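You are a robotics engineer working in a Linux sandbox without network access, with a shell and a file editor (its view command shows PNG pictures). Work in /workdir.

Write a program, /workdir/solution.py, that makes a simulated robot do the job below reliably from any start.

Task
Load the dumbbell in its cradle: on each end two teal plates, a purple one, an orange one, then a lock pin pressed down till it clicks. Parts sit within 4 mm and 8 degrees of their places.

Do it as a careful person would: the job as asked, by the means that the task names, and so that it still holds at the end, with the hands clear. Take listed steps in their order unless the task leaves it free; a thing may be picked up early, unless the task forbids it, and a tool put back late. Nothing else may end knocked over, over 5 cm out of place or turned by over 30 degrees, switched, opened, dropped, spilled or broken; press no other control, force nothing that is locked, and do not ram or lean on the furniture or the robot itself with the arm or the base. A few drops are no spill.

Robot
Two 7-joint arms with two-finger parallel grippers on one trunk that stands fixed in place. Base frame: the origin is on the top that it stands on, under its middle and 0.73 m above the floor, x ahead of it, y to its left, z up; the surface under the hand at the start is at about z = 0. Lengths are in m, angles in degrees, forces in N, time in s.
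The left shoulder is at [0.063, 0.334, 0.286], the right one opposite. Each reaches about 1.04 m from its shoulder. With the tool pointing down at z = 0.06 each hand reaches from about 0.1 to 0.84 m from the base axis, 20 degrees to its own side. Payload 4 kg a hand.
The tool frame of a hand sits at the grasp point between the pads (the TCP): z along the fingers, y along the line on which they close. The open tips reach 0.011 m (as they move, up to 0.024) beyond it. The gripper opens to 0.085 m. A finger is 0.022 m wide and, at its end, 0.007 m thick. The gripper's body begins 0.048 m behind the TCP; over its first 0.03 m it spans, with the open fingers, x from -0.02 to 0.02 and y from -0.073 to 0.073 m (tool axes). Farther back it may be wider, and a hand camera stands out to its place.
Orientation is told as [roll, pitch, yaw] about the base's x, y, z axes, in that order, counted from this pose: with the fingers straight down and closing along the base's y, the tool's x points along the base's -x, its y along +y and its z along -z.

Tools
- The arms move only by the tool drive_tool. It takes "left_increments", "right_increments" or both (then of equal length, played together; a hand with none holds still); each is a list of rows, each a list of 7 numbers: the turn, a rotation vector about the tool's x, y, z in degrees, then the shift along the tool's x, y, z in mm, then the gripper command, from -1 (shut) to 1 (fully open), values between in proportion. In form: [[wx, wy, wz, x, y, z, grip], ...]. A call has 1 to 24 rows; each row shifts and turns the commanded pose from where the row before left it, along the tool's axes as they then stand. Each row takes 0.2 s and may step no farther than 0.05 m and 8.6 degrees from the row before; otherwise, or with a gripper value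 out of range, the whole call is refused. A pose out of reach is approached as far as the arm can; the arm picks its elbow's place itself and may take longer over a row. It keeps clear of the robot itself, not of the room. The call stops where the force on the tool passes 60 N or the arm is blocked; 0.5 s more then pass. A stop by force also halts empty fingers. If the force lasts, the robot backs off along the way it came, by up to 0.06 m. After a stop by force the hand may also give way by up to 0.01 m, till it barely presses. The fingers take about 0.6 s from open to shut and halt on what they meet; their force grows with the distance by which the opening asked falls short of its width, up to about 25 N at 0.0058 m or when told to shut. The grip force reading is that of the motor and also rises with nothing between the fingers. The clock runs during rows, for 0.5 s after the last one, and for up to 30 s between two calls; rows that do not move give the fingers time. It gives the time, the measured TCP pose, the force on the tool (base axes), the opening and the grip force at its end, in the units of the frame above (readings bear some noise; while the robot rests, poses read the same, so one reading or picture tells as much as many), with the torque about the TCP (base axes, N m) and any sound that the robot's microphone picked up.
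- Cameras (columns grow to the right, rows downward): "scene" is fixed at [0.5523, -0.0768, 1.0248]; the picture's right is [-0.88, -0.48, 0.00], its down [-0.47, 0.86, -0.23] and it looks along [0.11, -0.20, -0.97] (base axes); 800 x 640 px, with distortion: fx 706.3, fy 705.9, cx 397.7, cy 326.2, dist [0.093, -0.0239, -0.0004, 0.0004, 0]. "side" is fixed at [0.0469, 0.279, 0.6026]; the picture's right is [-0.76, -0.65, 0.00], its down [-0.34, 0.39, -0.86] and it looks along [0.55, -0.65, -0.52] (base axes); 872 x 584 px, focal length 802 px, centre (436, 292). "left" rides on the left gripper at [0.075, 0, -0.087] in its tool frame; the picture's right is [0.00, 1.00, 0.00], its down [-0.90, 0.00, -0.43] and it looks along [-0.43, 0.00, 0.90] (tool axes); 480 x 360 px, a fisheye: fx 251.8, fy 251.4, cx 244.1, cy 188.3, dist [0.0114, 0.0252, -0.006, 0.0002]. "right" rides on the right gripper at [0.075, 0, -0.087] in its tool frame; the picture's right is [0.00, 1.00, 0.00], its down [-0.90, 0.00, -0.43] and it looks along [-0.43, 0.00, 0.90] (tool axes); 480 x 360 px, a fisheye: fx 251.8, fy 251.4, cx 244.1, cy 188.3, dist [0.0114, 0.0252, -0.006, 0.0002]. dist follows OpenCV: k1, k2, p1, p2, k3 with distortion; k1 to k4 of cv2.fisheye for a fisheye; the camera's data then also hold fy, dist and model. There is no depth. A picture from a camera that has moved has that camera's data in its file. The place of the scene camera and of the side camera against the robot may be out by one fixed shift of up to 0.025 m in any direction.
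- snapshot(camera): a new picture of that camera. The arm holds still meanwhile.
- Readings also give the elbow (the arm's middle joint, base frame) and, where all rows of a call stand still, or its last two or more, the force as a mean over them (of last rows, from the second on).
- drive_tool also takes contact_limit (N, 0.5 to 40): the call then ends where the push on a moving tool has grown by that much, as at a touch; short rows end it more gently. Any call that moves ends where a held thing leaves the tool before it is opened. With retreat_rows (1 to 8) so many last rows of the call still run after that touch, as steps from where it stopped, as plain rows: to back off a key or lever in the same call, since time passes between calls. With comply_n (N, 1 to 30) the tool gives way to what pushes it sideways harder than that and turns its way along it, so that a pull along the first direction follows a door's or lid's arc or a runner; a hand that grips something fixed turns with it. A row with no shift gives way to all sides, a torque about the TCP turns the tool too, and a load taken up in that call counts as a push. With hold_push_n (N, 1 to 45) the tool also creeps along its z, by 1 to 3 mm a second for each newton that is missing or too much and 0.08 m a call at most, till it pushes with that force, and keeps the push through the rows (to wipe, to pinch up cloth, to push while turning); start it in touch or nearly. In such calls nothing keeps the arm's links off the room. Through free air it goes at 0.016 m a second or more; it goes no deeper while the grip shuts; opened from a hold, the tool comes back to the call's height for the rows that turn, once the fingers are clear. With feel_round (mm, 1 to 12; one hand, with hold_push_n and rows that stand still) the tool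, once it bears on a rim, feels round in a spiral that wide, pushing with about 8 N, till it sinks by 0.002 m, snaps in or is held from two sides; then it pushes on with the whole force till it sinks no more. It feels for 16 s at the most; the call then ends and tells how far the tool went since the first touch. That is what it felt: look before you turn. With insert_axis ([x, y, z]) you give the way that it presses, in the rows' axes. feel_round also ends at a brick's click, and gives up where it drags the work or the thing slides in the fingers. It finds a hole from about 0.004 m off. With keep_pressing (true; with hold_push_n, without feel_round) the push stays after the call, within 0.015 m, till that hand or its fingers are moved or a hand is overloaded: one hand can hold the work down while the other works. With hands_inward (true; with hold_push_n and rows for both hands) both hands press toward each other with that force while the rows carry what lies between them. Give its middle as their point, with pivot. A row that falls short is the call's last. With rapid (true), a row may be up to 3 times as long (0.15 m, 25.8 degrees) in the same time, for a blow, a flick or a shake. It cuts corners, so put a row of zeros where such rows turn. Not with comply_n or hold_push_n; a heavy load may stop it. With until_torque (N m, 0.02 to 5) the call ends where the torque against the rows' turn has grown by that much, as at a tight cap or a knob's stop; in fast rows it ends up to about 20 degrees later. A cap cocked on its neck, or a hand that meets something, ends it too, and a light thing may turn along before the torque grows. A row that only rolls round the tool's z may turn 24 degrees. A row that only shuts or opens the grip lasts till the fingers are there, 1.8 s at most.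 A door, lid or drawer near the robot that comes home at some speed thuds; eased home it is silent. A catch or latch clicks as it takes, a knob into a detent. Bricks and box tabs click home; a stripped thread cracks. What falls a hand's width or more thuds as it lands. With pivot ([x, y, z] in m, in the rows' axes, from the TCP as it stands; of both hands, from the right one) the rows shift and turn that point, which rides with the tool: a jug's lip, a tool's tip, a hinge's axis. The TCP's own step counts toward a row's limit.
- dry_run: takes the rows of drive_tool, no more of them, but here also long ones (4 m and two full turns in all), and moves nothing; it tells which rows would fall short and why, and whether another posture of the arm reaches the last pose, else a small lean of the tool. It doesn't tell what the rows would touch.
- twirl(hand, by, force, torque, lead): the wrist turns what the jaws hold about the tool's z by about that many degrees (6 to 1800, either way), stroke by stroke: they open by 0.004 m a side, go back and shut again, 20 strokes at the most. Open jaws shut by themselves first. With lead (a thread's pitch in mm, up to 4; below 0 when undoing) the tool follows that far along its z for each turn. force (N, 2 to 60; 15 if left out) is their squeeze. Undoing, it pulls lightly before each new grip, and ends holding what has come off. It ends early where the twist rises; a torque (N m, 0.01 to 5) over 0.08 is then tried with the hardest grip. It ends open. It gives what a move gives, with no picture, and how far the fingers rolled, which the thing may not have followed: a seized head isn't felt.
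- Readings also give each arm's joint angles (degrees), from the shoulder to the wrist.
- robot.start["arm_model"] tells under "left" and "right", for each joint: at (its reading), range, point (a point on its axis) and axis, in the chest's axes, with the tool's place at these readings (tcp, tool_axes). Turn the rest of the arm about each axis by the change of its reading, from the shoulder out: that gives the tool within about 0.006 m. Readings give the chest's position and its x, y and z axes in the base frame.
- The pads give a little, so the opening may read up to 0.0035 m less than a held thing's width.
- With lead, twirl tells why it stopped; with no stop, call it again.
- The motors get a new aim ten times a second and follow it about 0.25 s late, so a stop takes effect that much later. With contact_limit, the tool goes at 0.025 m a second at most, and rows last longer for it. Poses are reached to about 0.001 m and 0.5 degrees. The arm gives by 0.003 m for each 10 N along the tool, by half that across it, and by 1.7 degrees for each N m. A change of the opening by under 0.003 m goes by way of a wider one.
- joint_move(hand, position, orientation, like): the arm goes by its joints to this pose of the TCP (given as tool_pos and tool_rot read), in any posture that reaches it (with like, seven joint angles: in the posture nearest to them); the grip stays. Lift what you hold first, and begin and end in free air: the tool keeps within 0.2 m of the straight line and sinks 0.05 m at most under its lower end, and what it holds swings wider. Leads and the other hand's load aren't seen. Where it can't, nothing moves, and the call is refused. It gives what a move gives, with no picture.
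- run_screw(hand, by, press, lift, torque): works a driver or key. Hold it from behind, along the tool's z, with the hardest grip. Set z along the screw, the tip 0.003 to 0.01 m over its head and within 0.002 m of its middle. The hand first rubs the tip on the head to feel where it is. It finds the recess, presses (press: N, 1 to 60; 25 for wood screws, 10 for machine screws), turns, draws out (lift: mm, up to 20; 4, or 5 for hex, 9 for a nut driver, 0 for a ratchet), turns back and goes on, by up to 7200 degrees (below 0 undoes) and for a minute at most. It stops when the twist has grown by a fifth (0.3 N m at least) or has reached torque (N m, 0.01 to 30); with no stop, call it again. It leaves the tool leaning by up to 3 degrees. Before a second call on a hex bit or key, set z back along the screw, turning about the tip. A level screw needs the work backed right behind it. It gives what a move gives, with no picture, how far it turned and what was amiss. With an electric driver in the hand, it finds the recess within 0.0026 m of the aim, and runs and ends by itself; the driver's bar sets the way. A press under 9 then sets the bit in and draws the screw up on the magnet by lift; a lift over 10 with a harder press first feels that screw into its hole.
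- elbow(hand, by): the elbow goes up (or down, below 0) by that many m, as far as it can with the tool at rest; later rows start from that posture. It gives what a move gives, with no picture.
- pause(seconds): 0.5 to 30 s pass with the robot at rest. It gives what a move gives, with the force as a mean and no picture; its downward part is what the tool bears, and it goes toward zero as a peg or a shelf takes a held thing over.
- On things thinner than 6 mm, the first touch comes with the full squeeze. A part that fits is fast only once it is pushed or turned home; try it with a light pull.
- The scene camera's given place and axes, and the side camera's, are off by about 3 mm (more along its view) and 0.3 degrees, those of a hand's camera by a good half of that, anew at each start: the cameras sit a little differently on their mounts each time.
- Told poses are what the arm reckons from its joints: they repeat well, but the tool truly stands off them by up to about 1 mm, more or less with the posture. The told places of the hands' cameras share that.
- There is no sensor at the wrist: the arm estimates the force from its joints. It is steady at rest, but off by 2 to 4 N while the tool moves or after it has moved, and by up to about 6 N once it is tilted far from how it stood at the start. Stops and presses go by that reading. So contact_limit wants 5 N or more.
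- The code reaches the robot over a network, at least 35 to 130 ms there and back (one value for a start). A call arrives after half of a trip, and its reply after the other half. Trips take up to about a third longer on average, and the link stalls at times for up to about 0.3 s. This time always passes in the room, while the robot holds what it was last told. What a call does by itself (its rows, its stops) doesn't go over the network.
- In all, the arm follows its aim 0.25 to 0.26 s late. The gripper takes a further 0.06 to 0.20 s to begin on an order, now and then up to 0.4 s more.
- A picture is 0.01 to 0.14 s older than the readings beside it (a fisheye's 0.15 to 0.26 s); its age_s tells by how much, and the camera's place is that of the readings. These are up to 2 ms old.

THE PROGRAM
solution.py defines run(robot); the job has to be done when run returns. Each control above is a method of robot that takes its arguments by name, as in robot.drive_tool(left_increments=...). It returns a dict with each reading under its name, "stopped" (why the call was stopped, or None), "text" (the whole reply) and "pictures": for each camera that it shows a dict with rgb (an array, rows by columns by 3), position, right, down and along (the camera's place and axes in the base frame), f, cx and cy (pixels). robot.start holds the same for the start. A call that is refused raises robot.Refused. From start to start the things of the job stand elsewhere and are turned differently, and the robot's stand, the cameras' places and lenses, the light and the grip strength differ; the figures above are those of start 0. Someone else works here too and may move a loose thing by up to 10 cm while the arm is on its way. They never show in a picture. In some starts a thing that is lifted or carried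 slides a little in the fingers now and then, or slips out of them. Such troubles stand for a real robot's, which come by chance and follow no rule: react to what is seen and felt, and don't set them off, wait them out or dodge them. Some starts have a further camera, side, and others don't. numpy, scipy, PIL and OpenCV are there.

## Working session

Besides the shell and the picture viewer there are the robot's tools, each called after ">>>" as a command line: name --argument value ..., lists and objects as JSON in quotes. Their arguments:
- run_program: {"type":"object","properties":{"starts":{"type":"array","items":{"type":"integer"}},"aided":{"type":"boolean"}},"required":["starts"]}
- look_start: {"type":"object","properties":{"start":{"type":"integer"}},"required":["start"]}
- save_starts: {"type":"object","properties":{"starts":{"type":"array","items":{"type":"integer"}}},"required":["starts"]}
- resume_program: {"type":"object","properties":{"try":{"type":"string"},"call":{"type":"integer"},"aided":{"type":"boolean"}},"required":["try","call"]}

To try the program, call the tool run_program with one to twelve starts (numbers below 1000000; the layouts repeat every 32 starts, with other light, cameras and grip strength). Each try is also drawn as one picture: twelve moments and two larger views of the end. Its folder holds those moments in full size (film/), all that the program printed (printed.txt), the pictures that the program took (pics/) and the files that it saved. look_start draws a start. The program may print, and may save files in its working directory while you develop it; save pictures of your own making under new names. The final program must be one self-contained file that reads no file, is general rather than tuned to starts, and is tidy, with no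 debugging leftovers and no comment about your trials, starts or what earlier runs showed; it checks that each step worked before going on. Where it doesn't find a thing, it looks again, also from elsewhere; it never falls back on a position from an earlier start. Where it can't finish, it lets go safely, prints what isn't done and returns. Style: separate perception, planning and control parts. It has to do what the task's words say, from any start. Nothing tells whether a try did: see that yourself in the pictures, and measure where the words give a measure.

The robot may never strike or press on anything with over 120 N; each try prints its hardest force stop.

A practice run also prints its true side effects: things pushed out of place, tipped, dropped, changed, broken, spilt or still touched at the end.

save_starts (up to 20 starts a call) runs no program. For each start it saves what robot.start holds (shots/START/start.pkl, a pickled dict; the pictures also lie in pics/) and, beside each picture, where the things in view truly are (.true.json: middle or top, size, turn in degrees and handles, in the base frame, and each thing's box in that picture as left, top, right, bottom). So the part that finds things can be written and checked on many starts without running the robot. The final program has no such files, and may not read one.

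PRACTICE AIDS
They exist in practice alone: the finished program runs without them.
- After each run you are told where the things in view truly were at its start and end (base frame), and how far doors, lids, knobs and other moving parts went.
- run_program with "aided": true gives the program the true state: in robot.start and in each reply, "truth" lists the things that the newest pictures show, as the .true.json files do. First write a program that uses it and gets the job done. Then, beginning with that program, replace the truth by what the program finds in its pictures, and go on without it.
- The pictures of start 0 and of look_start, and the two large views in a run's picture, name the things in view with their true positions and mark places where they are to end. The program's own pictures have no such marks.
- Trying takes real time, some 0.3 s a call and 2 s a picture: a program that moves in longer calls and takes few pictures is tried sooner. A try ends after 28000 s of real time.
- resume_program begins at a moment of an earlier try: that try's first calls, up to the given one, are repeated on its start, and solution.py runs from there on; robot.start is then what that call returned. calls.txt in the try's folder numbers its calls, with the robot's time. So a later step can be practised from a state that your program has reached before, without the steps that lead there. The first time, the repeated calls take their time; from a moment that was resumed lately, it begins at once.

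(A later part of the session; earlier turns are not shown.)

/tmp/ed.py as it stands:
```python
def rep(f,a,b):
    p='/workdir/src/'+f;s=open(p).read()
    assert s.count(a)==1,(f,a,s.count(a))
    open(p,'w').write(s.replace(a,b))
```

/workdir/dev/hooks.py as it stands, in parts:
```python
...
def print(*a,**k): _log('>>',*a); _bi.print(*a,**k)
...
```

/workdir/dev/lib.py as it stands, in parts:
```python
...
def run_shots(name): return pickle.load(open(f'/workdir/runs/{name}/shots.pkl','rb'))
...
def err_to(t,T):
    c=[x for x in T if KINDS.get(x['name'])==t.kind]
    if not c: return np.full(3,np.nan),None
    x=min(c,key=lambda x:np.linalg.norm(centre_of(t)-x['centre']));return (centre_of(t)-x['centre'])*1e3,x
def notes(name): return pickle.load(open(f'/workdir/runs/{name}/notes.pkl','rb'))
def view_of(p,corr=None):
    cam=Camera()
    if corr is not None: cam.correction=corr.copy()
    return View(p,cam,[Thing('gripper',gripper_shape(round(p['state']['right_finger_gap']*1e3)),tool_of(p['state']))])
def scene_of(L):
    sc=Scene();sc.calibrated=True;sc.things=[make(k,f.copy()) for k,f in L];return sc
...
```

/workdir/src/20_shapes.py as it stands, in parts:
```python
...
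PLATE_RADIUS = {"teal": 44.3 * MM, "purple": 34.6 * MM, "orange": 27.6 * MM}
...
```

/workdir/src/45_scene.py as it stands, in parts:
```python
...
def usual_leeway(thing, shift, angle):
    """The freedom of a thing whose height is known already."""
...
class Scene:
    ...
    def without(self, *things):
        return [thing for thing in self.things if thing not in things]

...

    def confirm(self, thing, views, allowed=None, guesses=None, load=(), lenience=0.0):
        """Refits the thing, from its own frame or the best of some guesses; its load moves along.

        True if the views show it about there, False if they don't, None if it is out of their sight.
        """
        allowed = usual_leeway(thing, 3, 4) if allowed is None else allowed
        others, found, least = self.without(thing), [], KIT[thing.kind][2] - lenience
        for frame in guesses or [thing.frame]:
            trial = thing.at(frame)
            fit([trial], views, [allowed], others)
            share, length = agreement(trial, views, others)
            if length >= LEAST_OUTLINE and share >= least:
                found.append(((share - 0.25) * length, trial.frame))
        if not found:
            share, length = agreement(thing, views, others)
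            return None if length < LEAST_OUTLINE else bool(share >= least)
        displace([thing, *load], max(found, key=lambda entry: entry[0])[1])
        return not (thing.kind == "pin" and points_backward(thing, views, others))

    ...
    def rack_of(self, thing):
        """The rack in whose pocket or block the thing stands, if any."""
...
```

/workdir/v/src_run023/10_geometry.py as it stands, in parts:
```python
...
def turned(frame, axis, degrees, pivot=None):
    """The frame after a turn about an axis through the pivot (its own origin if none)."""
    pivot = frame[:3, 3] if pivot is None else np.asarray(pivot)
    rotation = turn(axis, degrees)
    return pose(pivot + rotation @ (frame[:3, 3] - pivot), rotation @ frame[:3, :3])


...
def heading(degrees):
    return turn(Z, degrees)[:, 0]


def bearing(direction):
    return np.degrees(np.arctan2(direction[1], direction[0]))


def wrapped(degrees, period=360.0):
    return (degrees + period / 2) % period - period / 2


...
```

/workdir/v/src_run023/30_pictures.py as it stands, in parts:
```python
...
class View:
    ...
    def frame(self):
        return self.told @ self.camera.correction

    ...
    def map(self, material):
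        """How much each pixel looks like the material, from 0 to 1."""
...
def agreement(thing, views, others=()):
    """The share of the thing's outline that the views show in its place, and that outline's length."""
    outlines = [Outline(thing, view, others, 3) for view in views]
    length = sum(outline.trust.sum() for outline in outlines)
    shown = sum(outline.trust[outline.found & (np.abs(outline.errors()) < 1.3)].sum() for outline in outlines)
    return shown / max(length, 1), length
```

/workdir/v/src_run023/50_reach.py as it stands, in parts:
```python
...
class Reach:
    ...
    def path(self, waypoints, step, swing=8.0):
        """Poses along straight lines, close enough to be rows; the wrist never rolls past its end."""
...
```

View /workdir/v/a.png

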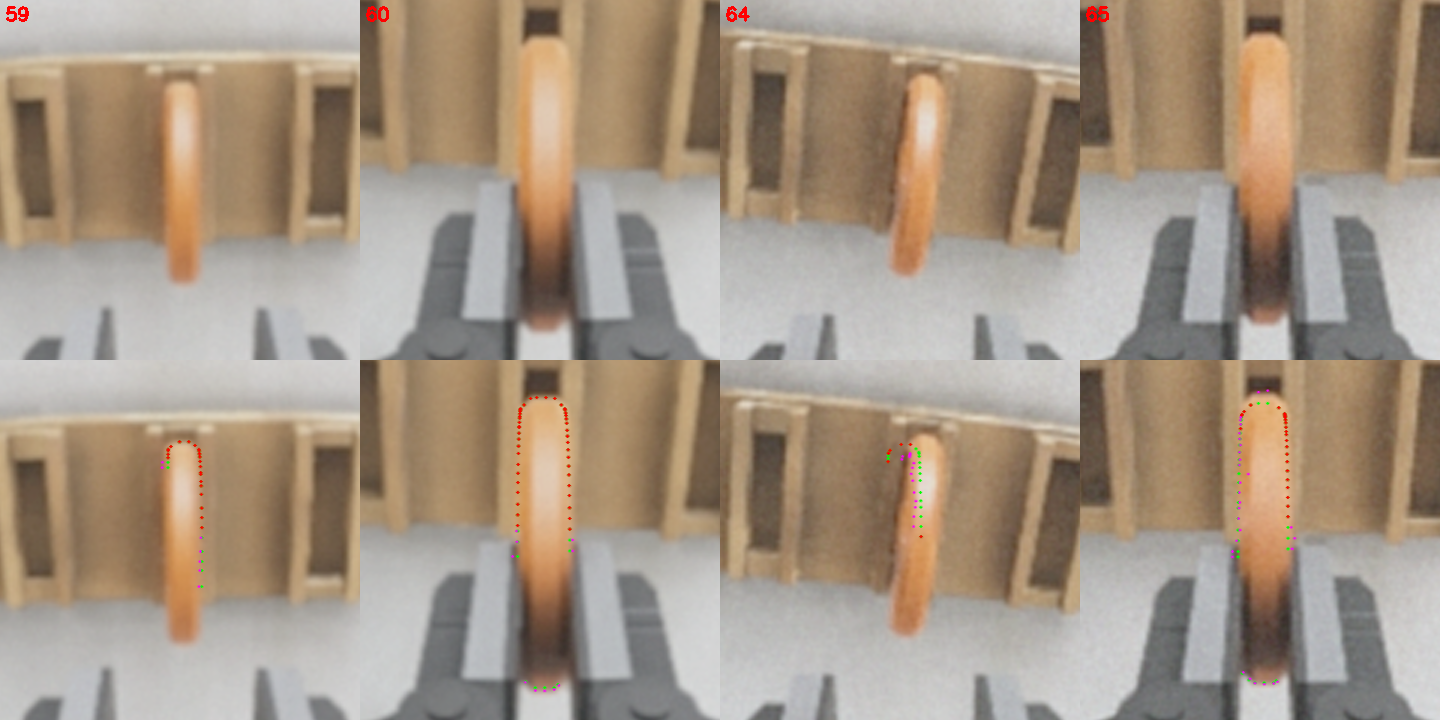

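```bash
cd /workdir; grep -n "STEP\|confirm rack\|SURVEY\|>>" runs/024_start240/log.txt | cut -c1-140 | sed -n 8,60p
```

```text
127:STEP Stroke teal [462.7, -414.6, 58.0]  cpu 33
139:STEP Transfer teal [695.3, -225.7, 54.8] -> bar y270 l0|y270 l0 short 19 cost 0.0 cpu 34
151:    confirm rack True a0.63/185 moved [-0.0, -1.7, 0.0] 1.3deg err [0.4, -1.3, 0.0] tilt 0
153:>> Setback: the right arm was stopped: stopped in row 14 (right hand): the held thing left the tool; the commanded pose is now the measu
181:    confirm rack True a0.88/647 moved [-0.2, 0.1, -0.0] 0.2deg err [-0.2, 0.1, -0.0] tilt 0
182:    confirm rack True a0.73/518 moved [-0.4, 2.0, -0.0] 1.0deg err [409.1, 0.7, -0.0] tilt 0
193:SURVEY missing [] cradle [540, -415, 0]  | rack [331, -225, 0]  | rack [740, -224, 0]  | teal [481, -415, 58]  | teal [288, -238, 55]  |
194:STEP Transfer teal [690.3, -314.9, 45.1] -> bar y270 l10|y270 l2 short 19 cost 0.0 cpu 41
218:STEP Stroke teal [622.3, -414.8, 58.0]  cpu 42
230:STEP Transfer teal [287.8, -238.1, 54.8] -> bar y288 l30|y270 l0 short 21 cost 0.0 cpu 42
242:    confirm rack True a0.86/255 moved [0.8, -0.8, -0.0] 0.1deg err [0.6, -0.7, -0.0] tilt 0
257:STEP Stroke teal [449.0, -414.7, 58.0]  cpu 43
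269:STEP Haul rack [740.1, -224.3, -0.0]  cpu 46
274:    confirm rack True a0.85/191 moved [-0.0, -0.5, -0.0] 0.0deg err [0.1, 0.2, -0.0] tilt 0
283:    confirm rack True a0.85/193 moved [0.3, 0.0, -0.0] 0.1deg err [0.6, 0.7, -0.0] tilt 0
284:STEP Transfer teal [802.9, -225.6, 54.3] -> bar y271 l21|y270 l0 short 21 cost 2.5 cpu 46
296:    confirm rack True a0.88/181 moved [0.4, -0.9, -0.0] 0.6deg err [1.0, -0.2, -0.0] tilt 0
310:STEP Stroke teal [633.2, -414.5, 58.0]  cpu 47
322:STEP Transfer purple [331.6, -225.6, 44.5] -> bar y288 l30|y270 l0 short 21 cost 0.0 cpu 48
334:    confirm rack True a0.89/302 moved [-0.4, -0.1, -0.0] 0.1deg err [0.1, -0.7, -0.0] tilt 0
349:STEP Stroke purple [436.5, -414.7, 58.0]  cpu 49
361:STEP Transfer purple [713.4, -226.3, 44.6] -> bar y270 l0|y270 l0 short 22 cost 0.0 cpu 49
373:    confirm rack True a0.78/257 moved [0.0, -0.5, -0.0] 0.2deg err [1.0, -0.7, -0.0] tilt 0
387:STEP Stroke purple [644.8, -414.6, 58.0]  cpu 50
399:STEP Transfer orange [245.2, -252.6, 37.6] -> bar y288 l40|y270 l0 short 20 cost 0.0 cpu 50
411:    confirm rack True a0.83/276 moved [0.4, 0.0, -0.0] 0.1deg err [0.6, -0.7, -0.0] tilt 0
425:STEP Stroke orange [430.2, -414.8, 58.0]  cpu 51
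437:STEP Transfer orange [755.5, -228.2, 37.6] -> bar y277 l0|y270 l0 short 21 cost 0.0 cpu 51
449:    confirm rack False a0.10/266 moved [0.0, 0.0, 0.0] 0.0deg err [3.0, 7.3, -0.0] tilt 0
454:>> Setback: the rack came along with the orange plate.
483:    confirm rack True a0.87/815 moved [-0.3, 0.5, 0.0] 0.1deg err [0.2, -0.2, -0.0] tilt 0
484:    confirm rack True a0.80/870 moved [-3.3, -6.8, -0.0] 9.5deg err [-0.3, 0.5, -0.0] tilt 0
489:SURVEY missing [] cradle [540, -415, 0]  | rack [331, -225, 0]  | rack [710, -233, 0]  | teal [479, -415, 58]  | teal [468, -414, 58]  |
490:STEP Transfer orange [754.7, -224.5, 37.4] -> bar y280 l10|y270 l0 short 20 cost 0.0 cpu 54
501:    confirm rack True a0.90/261 moved [0.4, -0.0, -0.0] 0.8deg err [0.2, 0.5, -0.0] tilt 0
515:STEP Stroke orange [652.5, -414.6, 58.0]  cpu 55
527:STEP Transfer pin [711.2, -154.6, 33.3] -> bar y180 l0|y180 l0 short 0 cost 0.0 cpu 55
553:STEP Transfer pin [470.9, -230.2, 8.8] -> rack y277 l30|y272 l56 short 13 cost 2.5 cpu 57
569:    confirm rack True a0.95/289 moved [-0.4, -1.0, -0.0] 0.1deg err [-0.2, -1.2, -0.0] tilt 0
577:STEP Stroke pin [433.6, -414.5, 82.6]  cpu 59
587:STEP Haul rack [710.2, -233.5, -0.0]  cpu 59
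591:    confirm rack True a0.89/200 moved [0.2, 0.1, -0.0] 0.1deg err [0.4, 0.6, -0.0] tilt 0
600:    confirm rack True a0.90/203 moved [-0.3, 0.2, -0.0] 0.2deg err [0.4, 0.4, -0.0] tilt 0
601:STEP Transfer pin [417.4, -198.2, 46.0] -> bar y272 l7|y180 l7 short 1 cost 0.5 cpu 60
613:    confirm rack True a0.96/242 moved [1.2, 1.0, -0.0] 0.1deg err [1.0, -0.2, -0.0] tilt 0
629:STEP Stroke orange [631.8, -414.4, 58.0]  cpu 62
641:STEP Stroke pin [645.5, -414.5, 94.0]  cpu 62
681:    confirm rack True a0.86/687 moved [-0.2, 0.2, -0.0] 0.0deg err [0.8, 0.0, -0.0] tilt 0
682:    confirm rack True a0.80/934 moved [-0.2, 0.3, -0.0] 0.1deg err [0.2, 0.7, -0.0] tilt 0
684:SURVEY missing [] cradle [540, -414, 0]  | rack [332, -225, 0]  | rack [739, -224, 0]  | teal [479, -415, 58]  | teal [468, -415, 58]  |
689:>> The dumbbell is loaded and locked.
690:>> real 1153 s, cpu 66 s
```

```bash
cd /workdir; export OMP_NUM_THREADS=1 OPENBLAS_NUM_THREADS=1; cat dev/trace.py | head -60
```

```text
def _wrap(cls,name,before=None,after=None):
    f=getattr(cls,name)
    def g(self,*a,**k):
        c=before(self,*a,**k) if before else None
        r=f(self,*a,**k)
        if after: after(self,r,c,*a,**k)
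        return r
    setattr(cls,name,g)
def _mm(v): return np.round(np.asarray(v)*1e3,1).tolist()
_KINDS={'large weight plate':'teal','medium weight plate':'purple','small weight plate':'orange','dumbbell bar':'bar','lock pin':'pin','bar rest':'rest','plate rack':'rack'}
def _err(t):
    T=_SHOTS[-1].get('truth') if _SHOTS else None
    c=[x for x in T or [] if _KINDS.get(x['name'])==t.kind]
    if not c: return ''
    m=t.position+{'pin':.013*t.axis,'rest':.0185*Z,'rack':.019*Z}.get(t.kind,0)
    x=min(c,key=lambda x:np.linalg.norm(m-x['centre']))
    return 'err %s tilt %s'%(_mm(m-x['centre']),x['tilt'])
def _ydesc(r,t): return 'y%.0f l%.0f'%(r._lean_and_yaw(t)[1],lean_of(t))
def _b_perform(self,step):
    t=step[0];d=''
    if isinstance(step,Transfer):
        p=step.placement;d='-> %s %s|%s short %.0f cost %.1f'%(p.berth.host.kind,_ydesc(self.reach,t.frame@step.grasp.stance),_ydesc(self.reach,p.berth.frame(p.seat)@step.grasp.hold),p.short*1e3,step.grasp.cost)
    _log('STEP',type(step).__name__,t.kind,_mm(t.position),d,'cpu %.0f'%_tm.process_time())
    _NOTES.append(('step',len(_SHOTS),[(x.kind,x.frame.copy()) for x in self.scene.things],self.arm.camera.correction.copy(),list(self.agenda.rack_homes)))
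_wrap(Worker,'perform',_b_perform)
def _b_confirm(self,t,views,*a,**k):
    _NOTES.append(('confirm',len(_SHOTS),[(x.kind,x.frame.copy()) for x in self.things],views[0].camera.correction.copy(),self.things.index(t)));return t.frame.copy()
def _a_confirm(self,r,c,t,views,*a,**k):
    sh,L=agreement(t,views,self.without(t))
    _log('    confirm',t.kind,r,'a%.2f/%.0f'%(sh,L),'moved',_mm(t.position-c[:3,3]),'%.1fdeg'%separation(c,t.frame)[1],_err(t))
_wrap(Scene,'confirm',_b_confirm,_a_confirm)
def _a_update(self,r,c,views,*a):
    _log('SURVEY missing',self.missing(),' | '.join('%s %s %s'%(t.kind,np.round(t.position*1e3).astype(int).tolist(),('ax%s'%t.axis.round(2).tolist()) if t.kind in('pin','bar') else '') for t in self.things),'cpu %.0f'%_tm.process_time())
    _NOTES.append(('survey',len(_SHOTS),[(x.kind,x.frame.copy()) for x in self.things],views[0].camera.correction.copy(),len(views)))
_wrap(Scene,'update',None,_a_update)
_wrap(Scene,'examine_bar',None,lambda self,r,c,*a:_log('    examine_bar',r,'roll %.0f'%Dumbbell(self).roll,'offset',_mm(Dumbbell(self).offset),_err(self.one('bar'))))
_wrap(Arm,'feel',None,lambda self,r,c,*a,**k:_log('    feel short %.1f'%(r*1e3)))
```

```bash
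cd /workdir; export OMP_NUM_THREADS=1 OPENBLAS_NUM_THREADS=1; cat > dev/t_yaw.py <<'EOF'
# replays the hover check of plates in racks: position and yaw error against the truth
exec(open('/workdir/dev/lib.py').read())
from multiprocessing import Pool
def one(run):
    S=run_shots(run);N=notes(run);out=[]
    for a,n in zip(N,N[1:]):
        if a[0]=='step' and n[0]=='confirm':
            sc=scene_of(n[2]);t=sc.things[n[4]]
            if t.kind in PLATE_RADIUS and sc.rack_of(t):
                p=S[n[1]-1];v=view_of(p,n[3]);r=sc.confirm(t,[v]);e,x=err_to(t,p['truth'] or [])
                if x: out.append((run,t.kind,r,abs(e@t.axis),np.linalg.norm(e),abs(wrapped(bearing(t.axis)-x['yaw']-90,180)),agreement(t,[v],sc.without(t))[0]))
    return out
if __name__=='__main__':
    runs=[os.path.basename(d) for r in sys.argv[1:] for d in sorted(glob.glob('/workdir/runs/%s*'%r)) if '241' not in d]
    with Pool(2) as p: O=sum(p.map(one,runs),[])
    for k in PLATE_RADIUS:
        A=np.array([o[3:] for o in O if o[1]==k]);q=lambda c:np.percentile(A[:,c],[50,90,100]).round(1)
        print(k,len(A),'rejected',sum(o[2] is False for o in O if o[1]==k),'axial',q(0),'pos',q(1),'yaw',q(2),'agree min',np.sort(A[:,3])[:4].round(2))
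EOF
python3 dev/t_yaw.py 022 024
cat > /tmp/e.py <<'EOF'
exec(open('/workdir/dev/ed.py').read())
rep('45_scene.py', '''        allowed = usual_leeway(thing, 3, 4) if allowed is None else allowed
        others, found''', '''        if allowed is None:
            allowed, guesses = self._expectation(thing)
        others, found''')
rep('45_scene.py', '''    def confirm(self, thing, views, allowed''', '''    def _expectation(self, thing):
        """The leeway of a thing that was left alone, and a guess of its frame. A pocket sets a plate's heading."""
        rack = thing.kind in PLATE_RADIUS and self.rack_of(thing)
        if not rack:
            return usual_leeway(thing, 3, 4), [thing.frame]
        askew = wrapped(bearing(thing.axis) - bearing(rack.axis), 180)
        return usual_leeway(thing, 3, 0.5), [turned(thing.frame, Z, -askew)]

    def confirm(self, thing, views, allowed''')
EOF
python3 /tmp/e.py; grep -n "\.confirm(" src/*.py | cut -c1-150; python3 dev/t_yaw.py 022 024
```

```text
teal 95 rejected 0 axial [0.4 1.  1.8] pos [1.  1.6 2.4] yaw [0.3 0.6 2.4] agree min [0.7  0.73 0.76 0.76]
purple 46 rejected 0 axial [0.5 0.9 1.7] pos [0.9 1.4 2.2] yaw [0.2 0.5 0.8] agree min [0.83 1.   1.   1.  ]
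orange 47 rejected 0 axial [0.3 1.  3. ] pos [1.  1.7 3. ] yaw [0.4 1.2 9.9] agree min [0.45 0.48 0.52 0.53]
src/45_scene.py:212:        return self.confirm(thing, views, leeway([sideways, 6, 0.5], [0.5, 0.5, 5], axes), guesses, lenience=lenience)
src/45_scene.py:218:        self.confirm(bar, views, leeway(4, [0, 3, 3], bar.frame[:3, :3]))
src/45_scene.py:347:        gone += [thing for thing in self.without(*fixed) if self.confirm(thing, views) is False]
src/47_dumbbell.py:79:        verdicts = [self.scene.confirm(self.bar, views, leeway([1.5, 0.4, 0], 0, axes), [self._seat()], self.parts())]
src/47_dumbbell.py:88:            verdicts.append(self.scene.confirm(part, views, allowed, [self.bar.frame @ guess for guess in guesses]))
src/70_skills.py:65:            gone = thing not in (BENCH, dumbbell.cradle) and self.scene.confirm(thing, [view], load=load) is False
src/70_skills.py:112:        if rack and self.scene.confirm(rack, [view], load=riders) is False:
teal 95 rejected 0 axial [0.4 1.  1.7] pos [1.  1.6 2.4] yaw [0.2 0.6 1. ] agree min [0.7  0.72 0.76 0.76]
purple 46 rejected 0 axial [0.4 1.  1.7] pos [0.9 1.4 2.2] yaw [0.3 0.7 1.5] agree min [0.83 1.   1.   1.  ]
orange 47 rejected 1 axial [0.4 1.  1.7] pos [1.1 1.8 3.5] yaw [0.4 1.2 1.7] agree min [0.38 0.52 0.52 0.52]
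```

```bash
cd /workdir; ls; wc -l src/*.py
```

```text
dev
pics
runs
shots
solution.py
src
start0
v
    13 src/00_head.py
   251 src/10_geometry.py
   156 src/20_shapes.py
   269 src/30_pictures.py
   170 src/40_search.py
   357 src/45_scene.py
    89 src/47_dumbbell.py
    93 src/50_reach.py
   228 src/52_grasps.py
   267 src/54_planner.py
   229 src/56_agenda.py
   118 src/60_arm.py
   215 src/70_skills.py
   118 src/80_job.py
  2573 total
```

```bash
cd /workdir; cat src/70_skills.py
```

```text
# ======================================================================================
# Control, part 2: carrying out the steps, and checking each
# ======================================================================================

STILL_ROWS = 3
TOUCH_FORCE, HAUL_FORCE = 10, 30
SEATING_OVERRUN = 3 * MM
EMPTY_STEP, LOADED_STEP = 45 * MM, 14 * MM
# Where a way in is tried, one try after the other: how far (mm) beside the seat, in two directions.
NUDGES = ((0, 0), (2, 0), (-2, 0), (4, 0), (-4, 0), (0, 1.8), (0, -1.8))


class Worker:
    """Does the agenda's steps with one arm and keeps the scene up to date."""

    def __init__(self, arm, scene, agenda):
        self.arm, self.reach, self.scene, self.agenda = arm, arm.reach, scene, agenda
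        self.taken = None               # the thing in the fingers, its grasp and the frame that it came from

    def perform(self, step):
        {Transfer: self._transfer, Haul: self._haul, Poke: self._poke, Stroke: self._stroke}[type(step)](*step)

    # ---- getting about and looking

    def _follow(self, route, opening):
        if route is None:
            raise Trouble("there is no free way for the hand")
        step = LOADED_STEP if self.taken else EMPTY_STEP
        self.arm.move(route[0], step=min(step, 30 * MM))
        self.arm.raise_elbow()
        self.arm.opening = opening
        self.arm.move(*route[1:-1], step=step)
        self.arm.raise_elbow()
        self.arm.move(route[-1], step=min(step, 30 * MM), rest=STILL_ROWS)

    def travel(self, tool, opening, planner=None):
        if self.taken:
            raise Trouble("the hand is not free")
        self._follow((planner or self.agenda.planner()).route(self.arm.aim, tool, opening), opening)

    def look_from(self, sights, planner=None):
        """Pictures for the sights (target, yaw, slant, distance) that the hand can take safely."""
        planner, views = planner or self.agenda.planner(), []
        for tool in (planner.vantage(*sight) for sight in sights):
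            if tool is not None:
                self.travel(tool, FULL_OPENING, planner)
                views.append(self.arm.look())
        return views

    def examine_bar(self, slant):
        """Looks at the bar from both its sides. Returns whether that showed its roll."""
        bar = self.scene.one("bar")
        views = self.look_from([(bar.position, bearing(bar.axis) + side, slant, 0.22) for side in (90, 270)])
        clear = bool(views) and self.scene.examine_bar(views)
        Dumbbell(self.scene).square_up()
        return clear

    def _check(self, thing, view):
        """Refits a thing that should stand in view, with what it stands on or carries."""
        dumbbell = Dumbbell(self.scene)
        if dumbbell.seated and thing in (dumbbell.bar, *dumbbell.parts()):
            gone = thing in dumbbell.refit([view], [] if thing is dumbbell.bar else [thing])
        else:
            load = self.scene.riders(thing) if thing.kind == "rack" else []
            gone = thing not in (BENCH, dumbbell.cradle) and self.scene.confirm(thing, [view], load=load) is False
        if gone:
            raise Trouble(f"the {name_of(thing)} is not where it should be")

    # ---- gripping

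    def _descend(self, tool):
        if self.arm.feel(self.reach.backed(tool, 0.6 * HOVER), tool, force=TOUCH_FORCE) > 2.5 * MM:
            raise Trouble("the fingers met something on their way down")

    def _take(self, thing, grasp):
        self.travel(self.reach.backed(thing.frame @ grasp.stance, HOVER), grasp.opening)
        self._check(thing, self.arm.look())
        if not self.agenda.planner(-MM).can_grip(thing, grasp):
            raise Trouble(f"the {name_of(thing)} lies too badly for this grip")
        self._descend(thing.frame @ grasp.stance)
        self.arm.set_opening(0)
        if abs(self.arm.gap + MM - grasp.width) > 4 * MM:
            self.arm.set_opening(grasp.opening)
            raise Trouble(f"the fingers did not close on the {name_of(thing)}")

    def _withdraw(self):
        self.arm.move(self.reach.backed(self.arm.aim, RETREAT), step=15 * MM, rest=STILL_ROWS)

    def _let_go(self, opening):
        self.arm.set_opening(opening)
        self.taken = None
        self._withdraw()

    def _grasp_as_seen(self, thing, grasp, view):
        """The grasp, corrected for how the thing now sits in the fingers. Glare can hide a pin's small head."""
        thing.frame = self.arm.tool @ inverse(grasp.hold)
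        shown = self.scene.confirm_held(thing, self.arm.tool, [view])
        if self.arm.gap < grasp.width / 2 or (shown is False and thing.kind != "pin"):
            raise Trouble(f"the {name_of(thing)} is not in the fingers as it should be")
        return grasp.holding(thing, self.arm.tool)

    # ---- the steps

    def _transfer(self, thing, grasp, placement):
        self._take(thing, grasp)
        rack, grip = self.scene.rack_of(thing), self.arm.aim
        self.taken = thing, grasp, grip @ inverse(grasp.hold)
        self.arm.move(self.reach.within(shifted(grip, LIFT * Z)), step=10 * MM, rest=STILL_ROWS)
        view = self.arm.look()
        self._grasp_as_seen(thing, grasp, view)
        riders = [rider for rider in self.scene.riders(rack) if rider is not thing] if rack else []
        if rack and self.scene.confirm(rack, [view], load=riders) is False:
            self.arm.feel(grip, force=TOUCH_FORCE)
            self._let_go(grasp.opening)
            raise Trouble(f"the rack came along with the {name_of(thing)}")
        self._deliver(thing, grasp, placement)

    def _deliver(self, thing, grasp, placement):
        """Carries the held thing to its berth and lets it go there."""
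        held = grasp.holding(thing, self.arm.tool)
        self._follow(self.agenda.planner().carry(thing, held, self.arm.aim, placement, low=True), 0)
        berth, seat = placement.berth, placement.seat
        short = self._insert(thing, grasp, berth, seat)
        self._let_go(grasp.width + RELEASE_PLAY)
        thing.frame = berth.resting(seat, short)
        if thing.kind == "bar":
            self.examine_bar(35)
        else:
            self._check(thing, self.arm.look())

    def _insert(self, thing, grasp, berth, seat):
        """Takes the held thing into its seat. Returns how far short of the seat it is."""
        for nudge in NUDGES:
            view = self.arm.look()
            seen = self._grasp_as_seen(thing, grasp, view)
            self._check(berth.host, view)
            plans = (self.agenda.planner(margin).placement(thing, seen, berth, seat) for margin in MARGINS)
            placement = next(filter(None, plans), None)
            if placement is None:
                raise Trouble(f"the {name_of(thing)} sits too badly in the fingers")
            aimed = placement.short or -SEATING_OVERRUN
            nudged = berth.nudged(seat, seen.hold, nudge)
            start, goal = (berth.frame(nudged, short) @ seen.hold for short in (berth.lead, aimed))
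            self.arm.move(start, step=10 * MM, rest=2)
            self.arm.trim()
            short = aimed + self.arm.feel(goal, force=berth.force, step=berth.pace)
            if self.arm.gap < grasp.width / 2:
                raise Trouble(f"the {name_of(thing)} slipped out of the fingers")
            if short <= berth.slack + berth.grace:
                return short
            self.arm.move(start, step=10 * MM, rest=STILL_ROWS)
        raise Trouble(f"the {name_of(thing)} would not go into its place")

    def _haul(self, thing, grasp, goal):
        self._take(thing, grasp)
        start = self.arm.tool
        short = self.arm.feel(goal @ grasp.stance, force=HAUL_FORCE if thing.kind == "rack" else TOUCH_FORCE)
        if thing.kind != "rack":
            self._let_go(grasp.opening)
            return self.scene.forget(thing)
        self.agenda.note_haul(thing)
        displace([thing, *self.scene.riders(thing)], shifted(thing.frame, (self.arm.tool - start)[:3, 3] * [1, 1, 0]))
        self._let_go(grasp.opening)
        self._check(thing, self.arm.look())
        if short > 10 * MM:
            raise Trouble("the rack would not slide")

    def _poke(self, thing, start, end):
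        self.travel(self.reach.backed(start, HOVER), 0)
        self._descend(start)
        self.arm.feel(end, force=TOUCH_FORCE, step=3 * MM)
        self.arm.move(between(self.arm.aim, start, 0.1), step=5 * MM)
        self._withdraw()
        self.scene.forget(thing)

    def _stroke(self, thing, home, opening, start, end, overruns, force):
        self.travel(self.reach.backed(start, HOVER), opening)
        self._descend(start)
        way, arrived = unit((end - start)[:3, 3]), False
        for overrun in overruns:
            short = self.arm.feel(shifted(end, overrun * way), force=force, step=3 * MM) - overrun
            arrived = self.arm.heard_click or short < MM
            if arrived or self.arm.reply["stopped"]:
                break
        self.arm.move(shifted(end, -(short + 3 * MM) * way), step=5 * MM)
        self._withdraw()
        if thing.kind == "pin" and not arrived:
            raise Trouble("the pin did not click home")
        thing.frame = home
        if thing.kind == "pin":
            self.scene.clicked.append(thing)
        else:
            self._check(thing, self.arm.look())

    # ---- after a setback

    def _still_holds(self):
        return self.taken and self.arm.gap > self.taken[1].width / 2

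    def put_back(self):
        """Takes what the hand still holds back to a safe place, and gets the hand clear."""
        if not self._still_holds():
            return self._let_go(self.arm.gap + RELEASE_PLAY)
        thing, grasp, origin = self.taken
        thing.frame = self.arm.tool @ inverse(grasp.hold)
        way_back = self.agenda.way_back(thing, grasp.holding(thing, self.arm.tool), origin)
        if way_back is None:
            raise Trouble(f"there is no way back for the {name_of(thing)}")
        return self._deliver(*way_back)

    def put_down(self):
        """Lowers what the hand holds onto whatever lies under it, and lets go."""
        if self._still_holds():
            self.arm.feel(shifted(self.arm.aim, -self.arm.aim[2, 3] * Z), force=TOUCH_FORCE)
        self._let_go(self.arm.gap + RELEASE_PLAY)
```

```bash
cd /workdir; cat src/80_job.py
```

```text
# ======================================================================================
# The job
# ======================================================================================

IDLE_POSE = pose((0.35, 0.35, 0.38), downward(45))
SAFE_HEIGHT = 0.33
# Poses of the working hand that leave the scene camera a free view of the bench.
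PARKING_POSES = [pose((0.27, -0.36, SAFE_HEIGHT), downward(90)), pose((0.30, -0.12, SAFE_HEIGHT), downward(90))]
PARKING_POSTURE = (6, -14, 10, 114, 2, 80, -86)
WORK_AREA = ((0.33, -0.7), (0.8, 0.0))
# What the hand's camera looks at, from the cradle: x, y, the tool's yaw, the slant and the distance.
WIDE_SIGHTS = [(-0.15, 0.12, 90, 22, 0.33), (0.15, 0.12, 90, 22, 0.33), (0.0, 0.10, 180, 12, 0.30),
               (0.19, 0.18, 270, 15, 0.31), (0.0, 0.16, 270, 20, 0.33), (-0.19, 0.18, 270, 15, 0.31)]
CLOSE_SIGHTS = [(-0.09, -0.04, 90, 15, 0.27), (0.09, -0.04, 90, 15, 0.27), (0.1, 0.0, 190, 35, 0.27),
                (0.08, 0.0, 260, 45, 0.27), (-0.08, 0.0, 280, 45, 0.27), (-0.1, 0.0, 310, 45, 0.27)]
SURVEY_AREA = ((-0.42, -0.2), (0.36, 0.42))
SURVEY_SHIFTS = [(0, 0, 0), (0.04, -0.05, 25), (-0.05, 0.05, -25)]
MOST_STEPS, MOST_SETBACKS = 80, 20


class Job:
    """Looks, plans and works till the dumbbell is loaded or nothing more can be done."""

    def __init__(self, robot):
        self.robot, self.scene = robot, Scene()
        self.idle_arm, self.arm = Arm(robot, "left"), Arm(robot, "right")
        self.agenda = Agenda(self.arm.reach, self.scene)
        self.worker = Worker(self.arm, self.scene, self.agenda)
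        self.shifts = itertools.cycle(SURVEY_SHIFTS)

    def _make_room(self):
        self.idle_arm.move(IDLE_POSE, step=45 * MM)

    def _take_posture(self):
        """Lifts the hand and parks it with the elbow up and the wrist in the middle of its range."""
        lifted = shifted(self.arm.aim, max(SAFE_HEIGHT - self.arm.aim[2, 3], 0) * Z)
        with contextlib.suppress(Trouble):
            self.arm.move(self.arm.reach.within(lifted))
        if self.arm.tool[2, 3] < SAFE_HEIGHT - 60 * MM:
            raise Trouble("the hand could not be lifted clear")
        self.arm.unwind(PARKING_POSES[0], PARKING_POSTURE)

    def _sight_cradle(self):
        """The cradle as the scene camera shows it, which is only roughly in its place."""
        for parking in PARKING_POSES:
            self.arm.move(parking, step=45 * MM)
            view = View(self.robot.snapshot(camera="scene")["pictures"]["scene"], Camera())
            for frame, rating in Search([view], *WORK_AREA).candidates("cradle", *POSTURES["cradle"], 3)[:1]:
                if rating >= KIT["cradle"][1]:
                    cradle = make("cradle", frame if frame[0, 0] > 0 else turned(frame, Z, 180))
                    self.scene.leaflet_foot = leaflet_foot(view, cradle)
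                    return cradle
        raise Trouble("the cradle is not in sight")

    def _survey(self):
        """Finds all the things of the job, looking again from elsewhere while one is missing."""
        known_bars = self.scene.of("bar")
        for sights in (WIDE_SIGHTS, CLOSE_SIGHTS, WIDE_SIGHTS, WIDE_SIGHTS):
            cradle = self.scene.one("cradle") if self.scene.of("cradle") else self._sight_cradle()
            planner = Planner(self.arm.reach, [cradle, *self.scene.things, *self.scene.backdrops(cradle)], MARGINS[0])
            dx, dy, twist = next(self.shifts)
            views = self.worker.look_from([(cradle.position + (x + dx, y + dy, 0), yaw + twist, slant, distance)
                                           for x, y, yaw, slant, distance in sights], planner)
            self.scene.update(views, *(cradle.position[:2] + corner for corner in SURVEY_AREA))
            if not self.scene.missing():
                break
        if not (self.scene.of("cradle") and self.scene.of("bar")):
            raise Trouble("not found: " + ", ".join(self.scene.missing()))
        if self.scene.of("bar") != known_bars:
            if not self.scene.examine_bar(views) or Dumbbell(self.scene).roll > 15:
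                self.worker.examine_bar(45)
        Dumbbell(self.scene).square_up()

    def _work(self):
        """Does steps till there is none left that a fresh survey bears out."""
        self._survey()
        surveys = 1
        while self.agenda.steps_taken < MOST_STEPS:
            if self.arm.cramped:
                self._take_posture()
            step = self.agenda.next_step()
            if step:
                self.worker.perform(step)
                surveys = self.agenda.setbacks_in_a_row = 0
                if step.thing not in self.scene.things:
                    self._survey()
            elif surveys < (len(SURVEY_SHIFTS) if self.agenda.undone() else 1):
                self._survey()
                surveys += 1
            else:
                return

    def _succeeds(self, action):
        try:
            action()
            return True
        except (Trouble, self.robot.Refused) as trouble:
            print(f"Setback: {trouble}.")
            self.agenda.setbacks += 1
            self.agenda.setbacks_in_a_row += 1
            return False

    def run(self):
        """Returns what is not done, in words."""
        self._succeeds(self._make_room)
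        self._succeeds(self._take_posture)
        while self.agenda.setbacks < MOST_SETBACKS and not self._succeeds(self._work):
            if not self._succeeds(self.worker.put_back):
                self._succeeds(self.worker.put_down)
            if self.arm.cramped and not self.worker.taken:
                self._succeeds(self._take_posture)
        self._succeeds(lambda: self.worker.travel(PARKING_POSES[0], FULL_OPENING))
        return self.agenda.undone()


def run(robot):
    undone = Job(robot).run()
    print("Not done: " + "; ".join(undone) + "." if undone else "The dumbbell is loaded and locked.")
```

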